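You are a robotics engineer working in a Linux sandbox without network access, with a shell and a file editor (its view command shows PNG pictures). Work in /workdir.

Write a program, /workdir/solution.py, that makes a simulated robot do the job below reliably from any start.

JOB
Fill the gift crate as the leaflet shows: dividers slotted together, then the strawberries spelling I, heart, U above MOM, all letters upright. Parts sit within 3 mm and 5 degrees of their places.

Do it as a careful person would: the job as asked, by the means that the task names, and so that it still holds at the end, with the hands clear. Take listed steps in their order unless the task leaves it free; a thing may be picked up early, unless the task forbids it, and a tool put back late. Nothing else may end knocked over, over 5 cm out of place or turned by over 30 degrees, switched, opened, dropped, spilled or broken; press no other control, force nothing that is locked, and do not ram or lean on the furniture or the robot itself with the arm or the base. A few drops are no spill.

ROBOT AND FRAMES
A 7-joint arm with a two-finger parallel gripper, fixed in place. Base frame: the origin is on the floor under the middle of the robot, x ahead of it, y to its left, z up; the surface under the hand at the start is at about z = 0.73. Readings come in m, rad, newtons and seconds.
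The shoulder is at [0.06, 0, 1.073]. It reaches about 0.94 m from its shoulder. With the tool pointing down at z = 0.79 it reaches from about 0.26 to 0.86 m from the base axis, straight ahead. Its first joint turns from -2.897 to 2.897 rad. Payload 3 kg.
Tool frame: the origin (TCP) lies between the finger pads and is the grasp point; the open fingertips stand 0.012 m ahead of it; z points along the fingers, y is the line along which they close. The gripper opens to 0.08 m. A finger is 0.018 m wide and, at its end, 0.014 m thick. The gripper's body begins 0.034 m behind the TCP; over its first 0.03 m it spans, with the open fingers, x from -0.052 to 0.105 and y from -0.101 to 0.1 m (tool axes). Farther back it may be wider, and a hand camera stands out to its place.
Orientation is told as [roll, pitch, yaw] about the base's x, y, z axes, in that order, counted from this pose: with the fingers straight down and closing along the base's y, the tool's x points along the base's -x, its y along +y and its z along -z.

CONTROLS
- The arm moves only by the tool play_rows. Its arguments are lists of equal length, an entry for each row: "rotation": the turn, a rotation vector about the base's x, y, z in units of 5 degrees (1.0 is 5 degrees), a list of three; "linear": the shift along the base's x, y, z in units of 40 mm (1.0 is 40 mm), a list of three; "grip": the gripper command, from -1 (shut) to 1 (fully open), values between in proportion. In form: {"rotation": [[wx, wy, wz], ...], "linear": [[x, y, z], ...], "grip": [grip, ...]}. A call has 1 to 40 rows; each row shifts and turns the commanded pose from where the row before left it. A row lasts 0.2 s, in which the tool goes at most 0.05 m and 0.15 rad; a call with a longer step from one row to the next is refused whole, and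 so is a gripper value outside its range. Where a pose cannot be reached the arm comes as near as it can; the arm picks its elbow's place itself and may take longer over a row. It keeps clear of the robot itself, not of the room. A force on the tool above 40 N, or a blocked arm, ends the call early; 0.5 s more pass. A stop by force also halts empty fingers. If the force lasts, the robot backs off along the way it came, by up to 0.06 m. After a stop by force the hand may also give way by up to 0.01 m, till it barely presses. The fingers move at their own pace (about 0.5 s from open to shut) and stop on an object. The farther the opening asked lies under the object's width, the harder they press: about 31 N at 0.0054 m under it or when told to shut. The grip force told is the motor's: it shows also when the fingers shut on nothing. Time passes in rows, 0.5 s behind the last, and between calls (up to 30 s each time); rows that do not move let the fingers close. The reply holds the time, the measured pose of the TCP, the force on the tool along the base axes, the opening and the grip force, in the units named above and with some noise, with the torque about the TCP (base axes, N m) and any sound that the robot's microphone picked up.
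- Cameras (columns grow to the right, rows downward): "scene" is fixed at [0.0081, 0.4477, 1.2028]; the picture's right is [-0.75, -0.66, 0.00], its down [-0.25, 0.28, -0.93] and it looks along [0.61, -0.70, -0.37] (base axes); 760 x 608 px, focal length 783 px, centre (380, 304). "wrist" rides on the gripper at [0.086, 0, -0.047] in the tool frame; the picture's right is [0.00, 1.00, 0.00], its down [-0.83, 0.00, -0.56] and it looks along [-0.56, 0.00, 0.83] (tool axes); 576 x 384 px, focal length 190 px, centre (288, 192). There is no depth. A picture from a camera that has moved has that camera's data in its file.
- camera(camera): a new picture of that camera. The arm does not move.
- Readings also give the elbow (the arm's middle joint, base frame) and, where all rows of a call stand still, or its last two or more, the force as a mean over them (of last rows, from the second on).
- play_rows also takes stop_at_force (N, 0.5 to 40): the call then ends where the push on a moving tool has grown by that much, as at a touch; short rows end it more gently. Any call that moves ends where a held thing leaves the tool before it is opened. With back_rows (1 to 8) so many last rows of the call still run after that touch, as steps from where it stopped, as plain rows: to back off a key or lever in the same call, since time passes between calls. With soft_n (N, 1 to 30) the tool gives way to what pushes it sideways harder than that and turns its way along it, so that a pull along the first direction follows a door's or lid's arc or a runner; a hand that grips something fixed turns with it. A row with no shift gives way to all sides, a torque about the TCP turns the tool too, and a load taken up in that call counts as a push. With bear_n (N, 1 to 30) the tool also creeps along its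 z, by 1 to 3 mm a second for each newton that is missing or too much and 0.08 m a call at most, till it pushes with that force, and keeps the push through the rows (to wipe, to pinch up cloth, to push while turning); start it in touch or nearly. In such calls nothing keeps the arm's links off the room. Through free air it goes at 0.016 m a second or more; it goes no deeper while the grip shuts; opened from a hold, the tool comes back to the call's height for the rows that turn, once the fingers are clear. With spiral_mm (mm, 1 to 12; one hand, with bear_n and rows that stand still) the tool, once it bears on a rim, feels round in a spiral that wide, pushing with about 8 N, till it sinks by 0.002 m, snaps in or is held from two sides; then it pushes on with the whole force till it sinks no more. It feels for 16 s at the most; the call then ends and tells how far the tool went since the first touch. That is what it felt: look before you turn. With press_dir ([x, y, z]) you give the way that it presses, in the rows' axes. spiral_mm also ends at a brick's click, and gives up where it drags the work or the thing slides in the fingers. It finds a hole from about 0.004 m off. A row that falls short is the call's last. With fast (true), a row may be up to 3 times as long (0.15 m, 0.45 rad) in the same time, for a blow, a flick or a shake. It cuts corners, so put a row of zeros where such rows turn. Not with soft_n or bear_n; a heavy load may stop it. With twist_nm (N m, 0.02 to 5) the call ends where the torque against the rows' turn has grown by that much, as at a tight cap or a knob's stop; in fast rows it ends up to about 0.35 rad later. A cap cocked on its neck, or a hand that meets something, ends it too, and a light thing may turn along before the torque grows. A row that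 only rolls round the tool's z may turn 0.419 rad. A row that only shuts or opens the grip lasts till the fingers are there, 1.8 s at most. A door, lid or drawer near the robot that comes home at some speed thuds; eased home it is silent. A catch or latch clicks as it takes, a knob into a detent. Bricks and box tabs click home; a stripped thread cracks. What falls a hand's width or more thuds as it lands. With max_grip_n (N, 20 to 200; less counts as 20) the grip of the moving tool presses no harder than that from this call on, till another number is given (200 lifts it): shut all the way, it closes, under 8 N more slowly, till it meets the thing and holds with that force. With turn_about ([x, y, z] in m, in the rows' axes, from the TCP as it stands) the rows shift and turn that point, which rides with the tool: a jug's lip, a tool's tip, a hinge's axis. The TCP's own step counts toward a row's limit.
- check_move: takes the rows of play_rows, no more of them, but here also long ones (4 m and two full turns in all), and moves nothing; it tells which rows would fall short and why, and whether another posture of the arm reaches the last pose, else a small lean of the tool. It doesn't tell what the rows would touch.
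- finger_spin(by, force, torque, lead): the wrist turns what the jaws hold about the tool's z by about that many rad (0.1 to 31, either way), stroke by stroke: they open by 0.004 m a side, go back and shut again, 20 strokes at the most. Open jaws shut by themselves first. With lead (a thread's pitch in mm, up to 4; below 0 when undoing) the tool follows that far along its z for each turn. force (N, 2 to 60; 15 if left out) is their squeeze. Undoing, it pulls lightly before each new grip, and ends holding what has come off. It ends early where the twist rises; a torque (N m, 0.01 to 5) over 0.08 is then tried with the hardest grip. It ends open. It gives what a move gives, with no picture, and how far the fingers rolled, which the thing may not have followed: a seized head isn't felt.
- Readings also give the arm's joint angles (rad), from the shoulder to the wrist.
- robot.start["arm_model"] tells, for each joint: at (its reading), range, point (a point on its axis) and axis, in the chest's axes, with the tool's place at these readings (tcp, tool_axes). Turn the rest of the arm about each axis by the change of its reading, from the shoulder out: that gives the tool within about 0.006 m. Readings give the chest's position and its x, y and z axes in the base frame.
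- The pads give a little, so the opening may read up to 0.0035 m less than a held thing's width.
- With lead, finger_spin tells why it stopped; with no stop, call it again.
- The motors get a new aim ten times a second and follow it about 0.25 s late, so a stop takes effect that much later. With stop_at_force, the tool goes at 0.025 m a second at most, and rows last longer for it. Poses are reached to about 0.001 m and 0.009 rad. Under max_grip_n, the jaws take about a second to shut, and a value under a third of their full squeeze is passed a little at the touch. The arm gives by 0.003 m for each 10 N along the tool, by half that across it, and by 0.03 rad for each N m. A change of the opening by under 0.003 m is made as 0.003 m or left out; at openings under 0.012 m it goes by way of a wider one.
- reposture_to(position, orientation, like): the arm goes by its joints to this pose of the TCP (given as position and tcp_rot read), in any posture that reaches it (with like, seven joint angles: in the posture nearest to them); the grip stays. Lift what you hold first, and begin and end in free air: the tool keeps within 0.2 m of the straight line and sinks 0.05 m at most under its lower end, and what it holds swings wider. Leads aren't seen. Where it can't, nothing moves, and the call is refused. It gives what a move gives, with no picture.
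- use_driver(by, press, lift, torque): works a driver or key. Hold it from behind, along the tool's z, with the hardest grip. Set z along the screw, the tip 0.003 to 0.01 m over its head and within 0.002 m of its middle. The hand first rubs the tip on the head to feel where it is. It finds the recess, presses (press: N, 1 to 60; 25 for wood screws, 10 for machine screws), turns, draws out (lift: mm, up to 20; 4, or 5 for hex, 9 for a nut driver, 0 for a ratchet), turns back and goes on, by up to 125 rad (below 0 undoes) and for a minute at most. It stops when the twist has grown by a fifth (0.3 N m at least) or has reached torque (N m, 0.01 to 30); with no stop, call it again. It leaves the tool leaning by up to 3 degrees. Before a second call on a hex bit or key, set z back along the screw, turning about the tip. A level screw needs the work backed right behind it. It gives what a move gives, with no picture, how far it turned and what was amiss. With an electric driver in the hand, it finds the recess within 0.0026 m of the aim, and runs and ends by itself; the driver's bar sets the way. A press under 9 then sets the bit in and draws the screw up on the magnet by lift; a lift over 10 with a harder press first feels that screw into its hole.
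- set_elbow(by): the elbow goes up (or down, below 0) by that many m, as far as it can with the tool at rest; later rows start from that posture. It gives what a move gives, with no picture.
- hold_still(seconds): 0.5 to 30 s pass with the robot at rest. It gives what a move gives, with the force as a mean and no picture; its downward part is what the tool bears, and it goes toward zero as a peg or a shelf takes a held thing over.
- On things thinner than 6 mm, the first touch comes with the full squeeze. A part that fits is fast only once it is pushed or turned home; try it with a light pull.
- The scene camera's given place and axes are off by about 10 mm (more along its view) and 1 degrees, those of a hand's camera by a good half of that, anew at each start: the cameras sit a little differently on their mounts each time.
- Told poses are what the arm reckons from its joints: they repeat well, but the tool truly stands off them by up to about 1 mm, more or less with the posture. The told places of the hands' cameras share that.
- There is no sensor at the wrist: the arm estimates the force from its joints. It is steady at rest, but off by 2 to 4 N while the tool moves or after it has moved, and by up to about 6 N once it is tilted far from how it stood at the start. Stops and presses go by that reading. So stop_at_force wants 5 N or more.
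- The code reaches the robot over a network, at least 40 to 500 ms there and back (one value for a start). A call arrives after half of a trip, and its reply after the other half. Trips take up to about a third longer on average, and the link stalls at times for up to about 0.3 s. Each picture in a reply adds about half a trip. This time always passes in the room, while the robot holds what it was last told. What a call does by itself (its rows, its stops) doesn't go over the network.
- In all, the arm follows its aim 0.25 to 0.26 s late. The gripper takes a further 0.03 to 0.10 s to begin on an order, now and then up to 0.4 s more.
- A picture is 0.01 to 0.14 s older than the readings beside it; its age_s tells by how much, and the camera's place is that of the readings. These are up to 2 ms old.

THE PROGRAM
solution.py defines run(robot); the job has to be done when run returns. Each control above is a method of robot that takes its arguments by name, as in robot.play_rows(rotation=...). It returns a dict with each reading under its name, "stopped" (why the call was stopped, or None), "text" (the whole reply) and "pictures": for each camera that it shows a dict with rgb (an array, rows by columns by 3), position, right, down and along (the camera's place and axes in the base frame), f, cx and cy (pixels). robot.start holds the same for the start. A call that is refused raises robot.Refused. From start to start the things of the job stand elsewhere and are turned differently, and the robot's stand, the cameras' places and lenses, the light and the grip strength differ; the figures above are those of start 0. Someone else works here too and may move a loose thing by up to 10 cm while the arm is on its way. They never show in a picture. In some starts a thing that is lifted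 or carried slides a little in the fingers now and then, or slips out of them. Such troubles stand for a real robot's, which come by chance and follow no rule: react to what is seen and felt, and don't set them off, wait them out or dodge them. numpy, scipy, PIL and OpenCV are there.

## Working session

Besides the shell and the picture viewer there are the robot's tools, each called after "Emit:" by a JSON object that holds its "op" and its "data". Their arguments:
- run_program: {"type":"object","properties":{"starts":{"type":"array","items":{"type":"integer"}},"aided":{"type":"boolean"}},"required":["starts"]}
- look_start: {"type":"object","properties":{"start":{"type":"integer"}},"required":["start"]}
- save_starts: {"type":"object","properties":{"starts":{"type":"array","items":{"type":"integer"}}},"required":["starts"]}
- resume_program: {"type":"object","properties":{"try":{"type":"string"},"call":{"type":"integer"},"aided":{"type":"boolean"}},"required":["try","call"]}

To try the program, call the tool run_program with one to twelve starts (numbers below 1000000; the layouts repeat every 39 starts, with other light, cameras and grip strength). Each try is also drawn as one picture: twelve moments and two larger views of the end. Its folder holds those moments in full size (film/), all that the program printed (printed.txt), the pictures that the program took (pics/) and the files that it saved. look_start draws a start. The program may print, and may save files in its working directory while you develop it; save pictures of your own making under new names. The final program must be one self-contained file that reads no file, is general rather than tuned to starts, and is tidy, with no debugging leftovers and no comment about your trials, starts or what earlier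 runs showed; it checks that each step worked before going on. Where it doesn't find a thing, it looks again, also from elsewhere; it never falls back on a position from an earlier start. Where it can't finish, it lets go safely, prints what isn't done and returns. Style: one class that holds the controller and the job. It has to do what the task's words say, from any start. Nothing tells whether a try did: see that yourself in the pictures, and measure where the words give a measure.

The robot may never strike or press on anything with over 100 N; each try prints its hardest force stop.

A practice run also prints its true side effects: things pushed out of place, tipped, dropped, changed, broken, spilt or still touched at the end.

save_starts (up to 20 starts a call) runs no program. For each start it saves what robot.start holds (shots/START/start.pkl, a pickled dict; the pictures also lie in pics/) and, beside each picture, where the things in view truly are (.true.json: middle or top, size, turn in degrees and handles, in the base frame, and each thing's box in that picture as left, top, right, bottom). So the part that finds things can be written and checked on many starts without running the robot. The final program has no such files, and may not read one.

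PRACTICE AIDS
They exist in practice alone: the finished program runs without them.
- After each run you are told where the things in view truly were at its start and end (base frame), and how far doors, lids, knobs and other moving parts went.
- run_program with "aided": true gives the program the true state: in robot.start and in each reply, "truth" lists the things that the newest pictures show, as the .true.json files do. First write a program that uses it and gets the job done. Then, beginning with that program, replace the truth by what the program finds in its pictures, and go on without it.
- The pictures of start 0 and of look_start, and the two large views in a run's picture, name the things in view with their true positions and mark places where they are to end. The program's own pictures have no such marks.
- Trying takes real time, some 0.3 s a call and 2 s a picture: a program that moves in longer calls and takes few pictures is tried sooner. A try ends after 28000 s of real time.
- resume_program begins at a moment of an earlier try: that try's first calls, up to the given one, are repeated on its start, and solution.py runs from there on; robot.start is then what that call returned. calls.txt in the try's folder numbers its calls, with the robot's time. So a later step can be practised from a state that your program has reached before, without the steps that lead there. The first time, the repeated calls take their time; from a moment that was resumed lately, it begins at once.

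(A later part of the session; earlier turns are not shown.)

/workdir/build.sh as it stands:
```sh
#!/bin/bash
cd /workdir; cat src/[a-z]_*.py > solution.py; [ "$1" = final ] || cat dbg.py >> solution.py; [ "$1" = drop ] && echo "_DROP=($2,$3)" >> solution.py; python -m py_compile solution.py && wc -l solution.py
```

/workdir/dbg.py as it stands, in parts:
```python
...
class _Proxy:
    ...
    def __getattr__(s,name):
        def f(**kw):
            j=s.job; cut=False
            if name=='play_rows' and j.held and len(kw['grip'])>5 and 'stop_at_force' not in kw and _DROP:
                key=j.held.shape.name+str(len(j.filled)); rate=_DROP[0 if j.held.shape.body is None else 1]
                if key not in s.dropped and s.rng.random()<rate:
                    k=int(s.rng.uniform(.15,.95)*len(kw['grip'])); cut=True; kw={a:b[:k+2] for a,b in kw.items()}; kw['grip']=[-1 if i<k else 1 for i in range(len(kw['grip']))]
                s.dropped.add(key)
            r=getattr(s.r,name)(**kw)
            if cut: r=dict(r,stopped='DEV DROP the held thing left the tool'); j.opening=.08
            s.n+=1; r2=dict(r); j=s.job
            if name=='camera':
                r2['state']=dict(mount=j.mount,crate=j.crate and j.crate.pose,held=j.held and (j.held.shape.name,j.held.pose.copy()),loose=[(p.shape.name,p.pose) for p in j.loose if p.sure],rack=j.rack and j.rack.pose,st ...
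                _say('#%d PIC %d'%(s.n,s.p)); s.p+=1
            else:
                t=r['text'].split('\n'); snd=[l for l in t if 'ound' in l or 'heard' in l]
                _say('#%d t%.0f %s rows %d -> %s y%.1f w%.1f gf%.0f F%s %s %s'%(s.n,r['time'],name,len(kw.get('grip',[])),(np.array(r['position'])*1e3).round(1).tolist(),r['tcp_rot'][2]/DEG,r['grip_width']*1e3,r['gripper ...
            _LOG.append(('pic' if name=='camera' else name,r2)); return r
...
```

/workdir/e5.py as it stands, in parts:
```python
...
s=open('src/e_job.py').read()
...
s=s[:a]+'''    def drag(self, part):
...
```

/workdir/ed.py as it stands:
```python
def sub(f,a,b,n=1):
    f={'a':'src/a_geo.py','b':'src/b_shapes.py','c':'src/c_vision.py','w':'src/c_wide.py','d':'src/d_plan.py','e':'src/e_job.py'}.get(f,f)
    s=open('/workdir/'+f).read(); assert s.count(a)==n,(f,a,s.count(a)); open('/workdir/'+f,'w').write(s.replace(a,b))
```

```bash
cd /workdir; python - <<'E'
from ed import sub
sub('dbg.py',"k=int(s.rng.uniform(.15,.95)*len(kw['grip']));","k=int(s.rng.uniform(.15,.95)*len(kw['grip'])); k=min(k,int(s.rng.integers(2,6))) if s.rng.random()<.7 else k;")
E
./build.sh drop 0.35 0.35
```

```text
1999 solution.py
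```

Emit:
{"op": "run_program", "data": {"starts": [26,30,31,32,34,35], "aided": true}}

```text
start 26: the program ran to its end; ended at 998 s after 458 calls; force stops 0; side effects: none; picture: runs/028_start26/film.png
truly, at the start (base frame, m): gift crate middle [0.449, 0.406, 0.745], turned 26.0 degrees; long divider middle [0.365, 0.641, 0.75], turned -45.0 degrees; short divider middle [0.308, 0.584, 0.75], turned -45.0 degrees; short divider middle [0.337, 0.612, 0.75], turned -45.0 degrees; white letter strawberry middle [0.716, 0.2, 0.753], turned -31.0 degrees; red heart strawberry middle [0.617, 0.298, 0.753], turned -65.0 degrees; pink letter strawberry middle [0.673, 0.355, 0.752], turned -37.0 degrees; brown letter strawberry middle [0.723, 0.306, 0.753], turned -57.0 degrees; beige letter strawberry middle [0.786, 0.247, 0.753], turned 115.0 degrees; brown letter strawberry middle [0.579, 0.222, 0.749], turned 139.0 degrees; divider rack middle [0.337, 0.612, 0.738], turned -45.0 degrees
truly, at the end (base frame, m): gift crate middle [0.481, 0.435, 0.745], turned 5.0 degrees; long divider middle [0.481, 0.435, 0.748], turned -175.0 degrees; short divider middle [0.453, 0.433, 0.748], turned -85.0 degrees; short divider middle [0.509, 0.438, 0.748], turned -85.0 degrees; white letter strawberry middle [0.422, 0.466, 0.755], turned 6.0 degrees; red heart strawberry middle [0.478, 0.47, 0.755], turned 6.0 degrees; pink letter strawberry middle [0.534, 0.475, 0.754], turned 5.0 degrees; brown letter strawberry middle [0.539, 0.408, 0.755], turned 6.0 degrees; beige letter strawberry middle [0.483, 0.403, 0.755], turned 5.0 degrees; brown letter strawberry middle [0.428, 0.399, 0.755], turned 5.0 degrees; crate leaflet middle [0.708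, 0.582, 0.863], turned -41.0 degrees; divider rack middle [0.337, 0.612, 0.738], turned -45.0 degrees; baking tray middle [0.694, 0.276, 0.735], turned -45.0 degrees
berry heart: it slipped out of the fingers
berry heart: it slipped out of the fingers
berry heart: it slipped out of the fingers
berry heart: the fingers missed it
berry heart: it slipped out of the fingers
berry O: it slipped out of the fingers
The crate is filled.
ERR 0,0,0/0 0,0,0/0 1,-0,0/0 -0,1,0/1 0,0,0/1 0,0,0/0 0,2,0/0 -1,1,0/0 -1,1,0/1
calls 458 pics 139 cpu 162

start 30: the program ran to its end; ended at 738 s after 348 calls; force stops 0; side effects: none; picture: runs/028_start30/film.png
truly, at the start (base frame, m): gift crate middle [0.703, -0.12, 0.745], turned -99.0 degrees; long divider middle [0.768, 0.095, 0.75], turned -89.0 degrees; short divider middle [0.688, 0.094, 0.75], turned -89.0 degrees; short divider middle [0.728, 0.095, 0.75], turned -89.0 degrees; white letter strawberry middle [0.618, -0.404, 0.749], turned 166.0 degrees; red heart strawberry middle [0.705, -0.312, 0.753], turned -109.0 degrees; pink letter strawberry middle [0.785, -0.31, 0.752], turned -81.0 degrees; brown letter strawberry middle [0.786, -0.38, 0.753], turned -101.0 degrees; beige letter strawberry middle [0.787, -0.449, 0.753], turned -67.0 degrees; brown letter strawberry middle [0.706, -0.381, 0.753], turned -84.0 degrees; divider rack middle [0.728, 0.095, 0.738], turned -89.0 degrees
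truly, at the end (base frame, m): gift crate middle [0.701, -0.121, 0.745], turned -100.0 degrees; long divider middle [0.701, -0.121, 0.748], turned -100.0 degrees; short divider middle [0.705, -0.094, 0.748], turned 170.0 degrees; short divider middle [0.697, -0.149, 0.748], turned 170.0 degrees; white letter strawberry middle [0.744, -0.073, 0.755], turned -100.0 degrees; red heart strawberry middle [0.735, -0.128, 0.755], turned -100.0 degrees; pink letter strawberry middle [0.726, -0.183, 0.754], turned -99.0 degrees; brown letter strawberry middle [0.677, -0.062, 0.755], turned -100.0 degrees; beige letter strawberry middle [0.668, -0.116, 0.755], turned -100.0 degrees; brown letter strawberry middle [0.659, -0.171, 0.755], turned -99.0 degrees; divider rack middle [0.728, 0.095, 0.738], turned -89.0 degrees; baking tray middle [0.745, -0.38, 0.735], turned -89.0 degrees; crate leaflet middle [1.03, -0.111, 0.863], turned -91.0 degrees
long divider: it slipped out of the fingers
berry I: it slipped out of the fingers
berry I: it slipped out of the fingers
berry U: it slipped out of the fingers
berry M: it slipped out of the fingers
berry M: it slipped out of the fingers
berry M: it slipped out of the fingers
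berry M: it slipped out of the fingers
The crate is filled.
ERR 0,0,0/0 -1,-1,0/0 1,-0,0/0 1,-1,0/0 1,-0,0/0 1,0,0/1 2,-1,0/0 1,-0,0/0 1,0,0/1
calls 348 pics 102 cpu 52

start 31: the program ran to its end; ended at 734 s after 363 calls; force stops 0; side effects: none; picture: runs/028_start31/film.png
truly, at the start (base frame, m): gift crate middle [0.609, -0.078, 0.745], turned -74.0 degrees; long divider middle [0.666, 0.167, 0.75], turned -85.0 degrees; short divider middle [0.586, 0.16, 0.75], turned -85.0 degrees; short divider middle [0.626, 0.163, 0.75], turned -85.0 degrees; white letter strawberry middle [0.514, -0.372, 0.749], turned -132.0 degrees; red heart strawberry middle [0.606, -0.461, 0.753], turned 69.0 degrees; pink letter strawberry middle [0.686, -0.304, 0.752], turned 6.0 degrees; brown letter strawberry middle [0.684, -0.386, 0.753], turned -100.0 degrees; beige letter strawberry middle [0.686, -0.455, 0.753], turned -66.0 degrees; brown letter strawberry middle [0.604, -0.323, 0.753], turned -23.0 degrees; baking tray middle [0.642, -0.387, 0.735], turned -88.0 degrees
truly, at the end (base frame, m): gift crate middle [0.606, -0.076, 0.745], turned -75.0 degrees; long divider middle [0.606, -0.076, 0.748], turned -74.0 degrees; short divider middle [0.598, -0.049, 0.748], turned -165.0 degrees; short divider middle [0.614, -0.103, 0.748], turned -165.0 degrees; white letter strawberry middle [0.625, -0.013, 0.755], turned -74.0 degrees; red heart strawberry middle [0.64, -0.067, 0.755], turned -73.0 degrees; pink letter strawberry middle [0.654, -0.121, 0.754], turned -74.0 degrees; brown letter strawberry middle [0.589, -0.139, 0.755], turned -73.0 degrees; beige letter strawberry middle [0.575, -0.085, 0.755], turned -75.0 degrees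; brown letter strawberry middle [0.559, -0.032, 0.755], turned -74.0 degrees; divider rack middle [0.627, 0.163, 0.738], turned -85.0 degrees; crate leaflet middle [0.902, -0.106, 0.863], turned -84.0 degrees; baking tray middle [0.642, -0.387, 0.735], turned -88.0 degrees
long divider: it slipped out of the fingers
short divider: it slipped out of the fingers
short divider: the fingers missed it
berry U: it slipped out of the fingers
berry U: it slipped out of the fingers
berry M: it slipped out of the fingers
The crate is filled.
ERR 0,0,0/1 -1,0,0/0 1,-0,0/0 0,-0,0/1 0,0,0/2 -0,-0,0/1 1,-1,0/1 1,1,0/0 0,0,0/2
calls 363 pics 104 cpu 43

start 32: the program ran to its end; ended at 1375 s after 564 calls; force stops 0; side effects: none; picture: runs/028_start32/film.png
truly, at the start (base frame, m): gift crate middle [0.566, -0.077, 0.745], turned 78.0 degrees; long divider middle [0.661, 0.145, 0.75], turned -90.0 degrees; short divider middle [0.581, 0.145, 0.75], turned -90.0 degrees; short divider middle [0.621, 0.145, 0.75], turned -90.0 degrees; white letter strawberry middle [0.589, -0.4, 0.753], turned 124.0 degrees; red heart strawberry middle [0.514, -0.252, 0.749], turned -152.0 degrees; pink letter strawberry middle [0.719, -0.271, 0.752], turned -105.0 degrees; brown letter strawberry middle [0.691, -0.362, 0.753], turned -104.0 degrees; beige letter strawberry middle [0.688, -0.431, 0.753], turned -70.0 degrees; brown letter strawberry middle [0.617, -0.282, 0.753], turned -127.0 degrees; divider rack middle [0.621, 0.145, 0.738], turned -90.0 degrees; crate leaflet middle [0.884, -0.101, 0.863], turned -95.0 degrees; baking tray middle [0.65, -0.36, 0.735], turned -92.0 degrees
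truly, at the end (base frame, m): gift crate middle [0.597, -0.051, 0.745], turned 81.0 degrees; long divider middle [0.597, -0.051, 0.748], turned -99.0 degrees; short divider middle [0.601, -0.024, 0.748], turned 171.0 degrees; short divider middle [0.593, -0.079, 0.748], turned 171.0 degrees; white letter strawberry middle [0.64, -0.002, 0.755], turned -98.0 degrees; red heart strawberry middle [0.631, -0.056, 0.755], turned -99.0 degrees; pink letter strawberry middle [0.623, -0.112, 0.754], turned -98.0 degrees; brown letter strawberry middle [0.555, -0.1, 0.755], turned -98.0 degrees; beige letter strawberry middle [0.566, -0.045, 0.755], turned -98.0 degrees; brown letter strawberry middle [0.573, 0.009, 0.755], turned -99.0 degrees; divider rack middle [0.621, 0.145, 0.738], turned -90.0 degrees; crate leaflet middle [0.884, -0.101, 0.863], turned -95.0 degrees; baking tray middle [0.65, -0.36, 0.735], turned -92.0 degrees
berry I: it slipped out of the fingers
berry I: it slipped out of the fingers
berry I: it slipped out of the fingers
berry I: it slipped out of the fingers
berry I: it slipped out of the fingers
berry I: the fingers missed it
berry heart: it slipped out of the fingers
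berry heart: the fingers missed it
berry heart: it slipped out of the fingers
berry U: it slipped out of the fingers
berry M: it slipped out of the fingers
The crate is filled.
ERR 0,0,0/0 -0,-1,0/0 0,-0,0/0 1,-0,0/1 -0,-1,0/0 0,0,0/1 0,-0,0/0 -1,1,0/1 -1,-1,0/1
calls 564 pics 175 cpu 252

start 34: the program ran to its end; ended at 815 s after 440 calls; force stops 0; side effects: none; picture: runs/028_start34/film.png
truly, at the start (base frame, m): gift crate middle [0.487, 0.515, 0.745], turned -47.0 degrees; long divider middle [0.349, 0.733, 0.75], turned -45.0 degrees; short divider middle [0.292, 0.676, 0.75], turned -45.0 degrees; short divider middle [0.32, 0.704, 0.75], turned -45.0 degrees; white letter strawberry middle [0.716, 0.271, 0.753], turned -31.0 degrees; red heart strawberry middle [0.535, 0.336, 0.749], turned -167.0 degrees; pink letter strawberry middle [0.673, 0.426, 0.752], turned -37.0 degrees; brown letter strawberry middle [0.723, 0.376, 0.753], turned -57.0 degrees; beige letter strawberry middle [0.772, 0.327, 0.753], turned -23.0 degrees; brown letter strawberry middle [0.666, 0.32, 0.753], turned -40.0 degrees
truly, at the end (base frame, m): gift crate middle [0.493, 0.512, 0.745], turned -47.0 degrees; long divider middle [0.493, 0.511, 0.748], turned -47.0 degrees; short divider middle [0.512, 0.491, 0.748], turned 43.0 degrees; short divider middle [0.474, 0.532, 0.748], turned 43.0 degrees; white letter strawberry middle [0.48, 0.576, 0.755], turned -47.0 degrees; red heart strawberry middle [0.518, 0.535, 0.755], turned -48.0 degrees; pink letter strawberry middle [0.557, 0.494, 0.754], turned -47.0 degrees; brown letter strawberry middle [0.507, 0.448, 0.755], turned -47.0 degrees; beige letter strawberry middle [0.469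, 0.489, 0.755], turned -47.0 degrees; brown letter strawberry middle [0.432, 0.53, 0.755], turned -47.0 degrees; crate leaflet middle [0.685, 0.728, 0.863], turned -43.0 degrees; baking tray middle [0.694, 0.347, 0.735], turned -45.0 degrees; divider rack middle [0.32, 0.704, 0.738], turned -46.0 degrees
short divider: it slipped out of the fingers
short divider: it slipped out of the fingers
short divider: the fingers missed it
short divider: the fingers missed it
berry O: it slipped out of the fingers
The crate is filled.
ERR 1,-1,0/0 -0,-0,0/0 -0,-0,0/0 0,-1,0/0 0,-1,0/-1 1,-0,0/0 1,1,0/0 0,-0,0/0 0,-0,0/0
calls 440 pics 119 cpu 50

start 35: the program ran to its end; ended at 651 s after 307 calls; force stops 0; side effects: none; picture: runs/028_start35/film.png
truly, at the start (base frame, m): gift crate middle [0.517, 0.517, 0.745], turned -36.0 degrees; long divider middle [0.365, 0.711, 0.75], turned -45.0 degrees; short divider middle [0.308, 0.655, 0.75], turned -45.0 degrees; short divider middle [0.337, 0.683, 0.75], turned -45.0 degrees; white letter strawberry middle [0.721, 0.279, 0.753], turned -29.0 degrees; red heart strawberry middle [0.594, 0.271, 0.749], turned -98.0 degrees; pink letter strawberry middle [0.672, 0.433, 0.752], turned -35.0 degrees; brown letter strawberry middle [0.724, 0.385, 0.753], turned -55.0 degrees; beige letter strawberry middle [0.775, 0.338, 0.753], turned -21.0 degrees; brown letter strawberry middle [0.67, 0.327, 0.753], turned -38.0 degrees
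truly, at the end (base frame, m): gift crate middle [0.513, 0.518, 0.745], turned -36.0 degrees; long divider middle [0.513, 0.518, 0.748], turned -36.0 degrees; short divider middle [0.536, 0.502, 0.748], turned -126.0 degrees; short divider middle [0.49, 0.535, 0.748], turned -126.0 degrees; white letter strawberry middle [0.489, 0.579, 0.755], turned -35.0 degrees; red heart strawberry middle [0.534, 0.545, 0.755], turned -36.0 degrees; pink letter strawberry middle [0.578, 0.514, 0.754], turned -35.0 degrees; brown letter strawberry middle [0.54, 0.459, 0.755], turned -35.0 degrees; beige letter strawberry middle [0.495, 0.492, 0.755], turned -35.0 degrees; brown letter strawberry middle [0.447, 0.524, 0.755], turned -35.0 degrees; crate leaflet middle [0.701, 0.697, 0.863], turned -51.0 degrees; divider rack middle [0.336, 0.682, 0.738], turned -45.0 degrees; baking tray middle [0.696, 0.355, 0.735], turned -43.0 degrees
berry I: it slipped out of the fingers
berry heart: it slipped out of the fingers
berry heart: it is no longer where it was
berry M: it slipped out of the fingers
berry M: it slipped out of the fingers
The crate is filled.
ERR 0,0,0/0 0,1,0/0 1,-0,0/0 1,0,0/1 1,-1,0/0 -1,-0,0/1 -1,-1,0/1 1,1,0/1 1,1,0/1
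calls 307 pics 93 cpu 43
```

```bash
cd /workdir && ls && cat build.sh && wc -l src/*.py && cat src/a_geo.py src/b_shapes.py
```

```text
__pycache__
base.py
bm0.pkl
bm0.py
bm1.pkl
bm1.py
brows.pkl
build.sh
cal0.py
cal5.pkl
dbg.py
dev.py
e1.py
e2.py
e3.py
e4.py
e5.py
e6.py
ed.py
exp
exp.sh
held.py
lay.py
lf.py
lg.py
mkres.py
mont.py
mounts.pkl
old
pics
res_017.pkl
res_018.pkl
runs
shots
show.py
solution.py
src
start0
t1.py
t10.py
t11.py
t12.py
t13.py
t14.py
t15.py
t16.py
t17.py
t18.py
t2.py
t20.py
t21.py
t22.py
t23.py
t24.py
t3.py
t4.py
t5.py
t6.py
t7.py
t8.py
t9.py
tr.sh
v
vis.py
#!/bin/bash
cd /workdir; cat src/[a-z]_*.py > solution.py; [ "$1" = final ] || cat dbg.py >> solution.py; [ "$1" = drop ] && echo "_DROP=($2,$3)" >> solution.py; python -m py_compile solution.py && wc -l solution.py
  122 src/a_geo.py
  206 src/b_shapes.py
  397 src/c_vision.py
  230 src/c_wide.py
  242 src/d_plan.py
  705 src/e_job.py
 1902 total
"""Fills the gift crate: three dividers, then the berries I, heart, U above M, O, M.

Things are found by fitting models of their edges to the hand camera's pictures. Poses are
4 x 4 matrices in the base frame; a thing's origin is the middle of its underside.
"""
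from itertools import product
from types import SimpleNamespace

import cv2
import numpy as np
from numpy.linalg import inv, norm
from scipy.interpolate import CubicSpline
from scipy.ndimage import gaussian_filter
from scipy.spatial import cKDTree
from scipy.spatial.transform import Rotation

MM = 1e-3
DEG = np.pi / 180
TABLE_Z = 0.73
SHOULDER = np.array([0.06, 0.0, 1.073])
UPPER_ARM, FOREARM = 0.3266, 0.3928
FINGERTIP = 12 * MM

CRATE_HALF = np.array([92, 76]) * MM
CRATE_INNER = np.array([82, 66]) * MM
CRATE_HEIGHT = 30 * MM
CRATE_FLOOR = 6 * MM
SLOT_X = 28 * MM
RACK_TOP = 8 * MM
RACK_PITCH = 40 * MM
DIVIDER_HEIGHT = 24 * MM
BERRY_AXIS = 19.5 * MM
BERRY_WIDEST = 8 * MM
SURE = 0.6


# ---------------------------------------------------------------- geometry

def turn(x=0.0, y=0.0, z=0.0):
    return cv2.Rodrigues(np.array([x, y, z], float))[0]


def frame(rotation=None, position=(0, 0, 0)):
    pose = np.eye(4)
    pose[:3, 3] = position
    if rotation is not None:
        pose[:3, :3] = rotation
    return pose


def level(x, y, z, yaw=0.0):
    return frame(turn(z=yaw), (x, y, z))


def raised(pose, by):
    return level(0, 0, by) @ pose


def from_twist(twist):
    return frame(turn(*twist[3:]), twist[:3])


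def to_twist(pose):
    return np.r_[pose[:3, 3], Rotation.from_matrix(pose[:3, :3]).as_rotvec()]


def apply(pose, points):
    return np.asarray(points) @ pose[:3, :3].T + pose[:3, 3]


def unit(vectors):
    return vectors / np.maximum(norm(vectors, axis=-1, keepdims=True), 1e-12)


def wrap(angle):
    return (angle + np.pi) % (2 * np.pi) - np.pi


def yaw_of(pose):
    return np.arctan2(pose[1, 0] - pose[0, 1], pose[0, 0] + pose[1, 1])


def tilt_of(pose):
    return np.arccos(np.clip(pose[2, 2], -1, 1))


def apart(a, b):
    """Level distance between two poses."""
    return norm(a[:2, 3] - b[:2, 3])


def swing_between(a, b):
    return norm(to_twist(inv(a) @ b)[3:])


def azimuth(point):
    return np.arctan2(point[1] - SHOULDER[1], point[0] - SHOULDER[0])


def box(x0, x1, y0, y1, z0, z1):
    return np.sort(np.array([[x0, y0, z0], [x1, y1, z1]]), axis=0)


def blocked(points, eye, boxes):
    """Which of the points have one of the boxes between them and the eye."""
    ray = eye - points
    ray = np.where(np.abs(ray) < 1e-9, 1e-9, ray)[:, None]
    a = (boxes[:, 0] + 1e-4 - points[:, None]) / ray
    b = (boxes[:, 1] - 1e-4 - points[:, None]) / ray
    enter, leave = np.minimum(a, b).max(2), np.maximum(a, b).min(2)
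    return ((enter < leave) & (leave > 0) & (enter < 1)).any(1)


def gap_to_boxes(points, boxes):
    """The least distance from any of the points to any of the boxes, below zero for a point inside."""
    outside = np.maximum(boxes[:, 0] - points[:, None], points[:, None] - boxes[:, 1])
    return (norm(np.maximum(outside, 0), axis=2) + np.minimum(outside.max(2), 0)).min()


def corners_of(boxes):
    return np.stack([np.where(ends, boxes[:, 1], boxes[:, 0]) for ends in product((0, 1), repeat=3)], 1)


# ---------------------------------------------------------------- shapes of the things

def along_lines(lines, step):
    """Points and their directions along straight lines given by their two ends."""
    points, directions = [], []
    for start, end, *own_step in lines:
        start, span = np.array(start, float), np.subtract(end, start)
        count = max(1, round(norm(span) / (own_step[0] if own_step else step)))
        points.append(start + np.outer((np.arange(count) + 0.5) / count, span))
        directions.append(np.tile(unit(span), (count, 1)))
    return np.vstack(points), np.vstack(directions)


def crate_shape():
    (x, y), (xi, yi), top, floor = CRATE_HALF, CRATE_INNER, CRATE_HEIGHT, CRATE_FLOOR
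    mouth, slot = 6 * MM, 2.2 * MM
    lines = []
    for a, b in product((1, -1), repeat=2):
        for z in (0, top):
            lines += [((0, a * y, z), (b * x, a * y, z)), ((a * x, 0, z), (a * x, b * y, z))]
        lines += [((0, a * yi, floor), (b * xi, a * yi, floor), 10 * MM),
                  ((a * xi, 0, floor), (a * xi, b * yi, floor), 10 * MM),
                  ((a * xi, b * mouth, top), (a * xi, b * yi, top)),
                  ((0, a * yi, top), (b * (SLOT_X - mouth), a * yi, top)),
                  ((b * (SLOT_X + mouth), a * yi, top), (b * xi, a * yi, top)),
                  ((a * x, b * y, 0), (a * x, b * y, top))]
        sides = [(a * xi, b * slot), (b * (SLOT_X - slot), a * yi), (b * (SLOT_X + slot), a * yi)]
        lines += [((u, v, floor + 3 * MM), (u, v, top - 5 * MM)) for u, v in sides]
    points, directions = along_lines(lines, 5 * MM)
    walls = [box(-x, x, a * yi, a * y, 0, top) for a in (1, -1)]
    walls += [box(a * xi, a * x, -y, y, 0, top) for a in (1, -1)]
    return SimpleNamespace(name="crate", points=points, directions=directions, body=None,
                           solid=points[points[:, 2] > floor], plate=box(-x, x, -y, y, 0, floor),
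                           boxes=np.array(walls + [box(-x, x, -y, y, 0, floor)]))


def rack_shape():
    x, y = 95 * MM, 60 * MM
    lines = [line for a in (1, -1) for z in (0, RACK_TOP)
             for line in (((-x, a * y, z), (x, a * y, z)), ((a * x, -y, z), (a * x, y, z)))]
    points, directions = along_lines(lines, 5 * MM)
    cleats = [(side * u * MM, k * RACK_PITCH + v * MM, RACK_TOP + 8 * MM)
              for side, u, k, v in product((1, -1), (47, 55, 63), (-1, 0, 1), (-9, -3, 3, 9))]
    plate = box(-x, x, -y, y, 0, RACK_TOP)
    return SimpleNamespace(name="rack", points=points, directions=directions, body=None,
                           solid=np.vstack([cleats, points]), plate=plate, boxes=np.array([plate]))


def leaflet_shape():
    """A board that leans back from its front edge, where its origin lies."""
    x, depth, top = 0.21, 0.15, 0.265
    steps = [box(-x, x, (k + 0.5) / 12 * depth, depth, 0, (k + 0.45) / 12 * top) for k in range(12)]
    board = [(u, v * depth, v * top) for u in np.linspace(-x, x, 29) for v in np.linspace(0, 1, 21)]
    return SimpleNamespace(name="leaflet", body=None, solid=np.array(board), boxes=np.array(steps))


def divider_shape(name, length, notches, notched_edge):
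    """A slat along x whose notches reach from one edge (0 below, 1 above) to its middle."""
    x, y, top = length / 2, 2 * MM, DIVIDER_HEIGHT
    cuts = [-x] + [notch + side * 5 * MM for notch in notches for side in (-1, 1)] + [x]
    rim, back = (0, top) if notched_edge == 0 else (top, 0)
    lines, sides = [], []
    for a in (1, -1):
        lines += [((u, a * y, rim), (v, a * y, rim)) for u, v in zip(cuts[::2], cuts[1::2])]
        lines += [((-x, a * y, back), (x, a * y, back))]
        lines += [((a * x, -0.6 * y, z), (a * x, 0.6 * y, z), 0.6 * MM) for z in (0, top)]
        lines += [((a * x, b * y, 0), (a * x, b * y, top), 3 * MM) for b in (1, -1)]
        sides += [((notch + b * 2.2 * MM, a * y, 0.85 * rim + 0.15 * back),
                   (notch + b * 2.2 * MM, a * y, 0.55 * rim + 0.45 * back), 2.4 * MM)
                  for notch in notches for b in (1, -1)]
    points, directions = along_lines(lines + sides, 5 * MM)
    middle = np.array([0, 0, top / 2])
    faces = np.sign(points - middle) * (np.abs(points - middle) > np.array([x, y, top / 2]) - 1e-6)
    return SimpleNamespace(
        name=name, points=points, directions=directions, faces=faces, notches=along_lines(sides, MM)[0],
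        body=None, solid=points, length=length, middle=middle, boxes=np.array([box(-x, x, -y, y, 0, top)]))


def evenly_around(count):
    """Directions spread evenly over the sphere."""
    z, angle = np.linspace(-1, 1, count), np.arange(count) * np.pi * (3 - np.sqrt(5))
    return np.c_[np.sqrt(1 - z ** 2) * np.cos(angle), np.sqrt(1 - z ** 2) * np.sin(angle), z]


def egg_radius(y):
    return np.interp(y, EGG_Y, EGG_RADII)


def cup_radii(z):
    return CUP_FOOT + np.multiply.outer(z / CUP_HEIGHT, CUP_RIM - CUP_FOOT)


def oval(radii, z, count):
    angle = np.arange(count) * 2 * np.pi / count
    return np.c_[radii[0] * np.cos(angle), radii[1] * np.sin(angle), np.full(count, z)]


def behind_berry(points, towards):
    """Which of a berry's own points its egg or its cup hides in these directions."""
    x, y, z = (points[:, None] + np.arange(1, 46, 2)[:, None] * MM * towards[..., None, :]).transpose(2, 0, 1)
    wall = np.hypot(*(np.stack([x, y], -1) / cup_radii(np.clip(z, 0, CUP_HEIGHT))).transpose(2, 0, 1))
    in_cup = (z > 0.3 * MM) & (z < CUP_HEIGHT - 0.3 * MM) & (wall < 0.97)
    return (in_cup | (np.hypot(x, z - BERRY_AXIS) < egg_radius(y) - 0.6 * MM)).any(1)


def berry_form():
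    """What all berries share: an egg that lies along y in an oval cup, with leaves at +y. Its skin is
    a sample of the surface, with the area that each point shows towards each of the DIRECTIONS."""
    outward = oval((1, 1), 0, 40)[:, [0, 2, 1]]
    egg = EGG_RADII[:, None, None] * outward + np.c_[0 * EGG_Y, EGG_Y, 0 * EGG_Y + BERRY_AXIS][:, None]
    egg_normals = unit(outward - np.gradient(EGG_RADII, EGG_Y)[:, None, None] * np.array([0, 1, 0]))
    egg, egg_normals = egg.reshape(-1, 3), egg_normals.reshape(-1, 3)
    ball = evenly_around(170)
    on_egg = (unit(egg - [0, 0, BERRY_AXIS]) @ ball.T).argmax(0)
    on_egg = on_egg[egg[on_egg, 2] > CUP_HEIGHT]
    wall = np.vstack([oval(cup_radii(z), z, 22) for z in np.array([2, 6, 10]) * MM])
    foot = np.vstack([oval(CUP_FOOT * size, 0, count) for size, count in ((0.2, 3), (0.55, 9), (0.88, 16))])
    gap = np.vstack([oval(CUP_RIM * size, CUP_HEIGHT, 26) for size in (0.76, 0.93)])
    gap = gap[np.hypot(gap[:, 0], CUP_HEIGHT - BERRY_AXIS) > egg_radius(gap[:, 1])]
    leaves = np.vstack([outward[::5] * r * MM + [0, (21.5 + 0.4 * r) * MM, BERRY_AXIS] for r in (5, 11)])
    parts = [(COAT, egg[on_egg], egg_normals[on_egg], 25), (CUP, wall, unit(wall * [1, 0.7, 0] - [0, 0, 9 * MM]), 25),
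             (CUP, foot, [0, 0, -1], 32), (GAP, gap, [0, 0, 1], 18), (LEAF, leaves, [0, 0, 0], 10)]
    skin = np.vstack([points for _, points, _, _ in parts])
    kinds = np.concatenate([[kind] * len(points) for kind, points, _, _ in parts])
    facing = np.vstack([np.broadcast_to(normals, points.shape) * area for _, points, normals, area in parts])
    shown = np.where(kinds == LEAF, 10, np.maximum(DIRECTIONS @ facing.T, 0))
    shown *= np.array([~behind_berry(skin, direction) for direction in DIRECTIONS])
    solid = np.vstack([skin[kinds != GAP], oval(CUP_RIM, CUP_HEIGHT, 30)])
    hull = np.vstack([egg[1::2], leaves] + [oval(cup_radii(z), z, 40) for z in np.linspace(0, CUP_HEIGHT, 4)])
    return SimpleNamespace(body=egg, body_normals=egg_normals, skin=skin, kinds=kinds, solid=solid, hull=hull,
                           shown=(shown / shown.sum(1).mean()).astype(np.float32), middle=np.array([0, 0, 17 * MM]),
                           boxes=np.array([box(-18, 18, -6, 21, 0, 32), box(-11, 11, -24, 27, 0, 38)]) * MM)


def berry_shape(name, letter_sign, colour, strokes):
    """A berry with a raised letter that is lighter (+1) or darker (-1) than its coat. Strokes are
    given in mm as seen from above."""
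    def on_coat(flat):
        r = egg_radius(flat[:, 1]) + 0.6 * MM
        return np.c_[flat, BERRY_AXIS + np.sqrt(r ** 2 - flat[:, 0] ** 2)]

    lines = [(a, b) for stroke in strokes for a, b in zip(stroke, stroke[1:])]
    flat, flat_directions = along_lines(np.array(lines) * MM, 1.2 * MM)
    points, body, normals = on_coat(flat), BERRY.body, BERRY.body_normals
    to_letter = norm(body[:, None] - points, axis=2)
    bare = (to_letter.min(1) > 3 * MM) & (body[:, 2] > 17 * MM) & (np.abs(body[:, 1] + 2 * MM) < 19 * MM)
    return SimpleNamespace(
        **vars(BERRY), name=name, points=points, normals=normals[to_letter.argmin(0)],
        directions=unit(on_coat(flat + 1e-4 * flat_directions) - points), letter_sign=letter_sign,
        colour=np.array(colour), coat=body[bare][::3], coat_normals=normals[bare][::3])


def finger_boxes(opening, margin=0.0):
    """The fingers in the hand's frame: the pads, and the wider parts behind them."""
    gap = opening / 2
    boxes = [box(-x, x, side * (gap + y0), side * (gap + y1), z0, z1) for side in (1, -1)
             for x, y0, y1, z0, z1 in np.array([(9, 0, 14, -12, 10), (11, 4, 22, 6, 22),
                                                (12, 2, 30, 20, 50)]) * MM]
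    return np.array(boxes) + np.array([[-margin], [margin]])


def hand_boxes(opening):
    body, camera = box(-40, 52, -101, 101, 34, 120), box(-108, -40, -25, 25, 30, 90)
    wrist = box(-70, 70, -70, 70, 120, 300)
    return np.vstack([finger_boxes(opening), np.array([body, camera, wrist]) * MM])


def thing(shape, pose, sure=True):
    return SimpleNamespace(shape=shape, pose=pose, sure=sure)


def is_divider(shape):
    return shape is LONG or shape is SHORT


def mirrored(half):
    return [half, [(-x, y) for x, y in half]]


DIRECTIONS = evenly_around(1200)
NEAREST_DIRECTION = cKDTree(DIRECTIONS)
BERRY_SWEEP = np.linspace(0, np.pi, 33)
EGG_Y = -23.5 * MM + 43.5 * MM * (1 - np.cos(BERRY_SWEEP)) / 2
EGG_RADII = CubicSpline(np.linspace(0, np.pi, 9), [0, 4.7, 9.1, 13.0, 16.1, 17.3, 16.1, 10.9, 0],
                        bc_type="natural")(BERRY_SWEEP) * MM
CUP_FOOT, CUP_RIM, CUP_HEIGHT = np.array([16, 20]) * MM, np.array([20.5, 25]) * MM, 11 * MM
COAT, CUP, GAP, LEAF, LETTER = range(5)
CUP_COLOUR, GAP_COLOUR = np.array([0.35, -0.06, -1.25]), np.array([0.25, 0.05, -1.95])
LEAF_COLOUR, SLAT_COLOUR = np.array([0.05, -0.35, -1.1]), np.array([0.26, -0.17, -0.25])
BERRY = berry_form()
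CRATE = crate_shape()
RACK = rack_shape()
LEAFLET = leaflet_shape()
LONG = divider_shape("long divider", 172 * MM, (-SLOT_X, SLOT_X), 1)
SHORT = divider_shape("short divider", 140 * MM, (0,), 0)
BERRY_I = berry_shape("berry I", -1, (0.135, 0.11, 0.15), [
    [(0, -5), (0, 13.2)], [(-5.4, -5), (5.4, -5)], [(-5.4, 13.2), (5.4, 13.2)]])
BERRY_HEART = berry_shape("berry heart", 1, (0.95, 0.13, -0.6), mirrored(
    [(0, 8.3), (0.9, 10.6), (3.6, 12.8), (7.6, 12.0), (9.6, 8.2), (7.8, 3.4), (1.0, -3.2), (0, -5)]))
BERRY_U = berry_shape("berry U", -1, (0.40, 0.24, -0.05), mirrored(
    [(7.3, 13.2), (7.3, 1.0), (6.3, -2.0), (3.7, -4.2), (0, -5)]))
BERRY_M = berry_shape("berry M", 1, (0.27, 0.04, -0.9), mirrored([(8.2, -6), (8.2, 13.3), (0, 0.3)]))
BERRY_O = berry_shape("berry O", -1, (0.34, -0.21, -0.35), mirrored(
    [(7.3 * np.sin(a), 4.1 + 9.1 * np.cos(a)) for a in np.linspace(0, np.pi, 9)]))
BERRIES = (BERRY_I, BERRY_HEART, BERRY_U, BERRY_M, BERRY_O)
```

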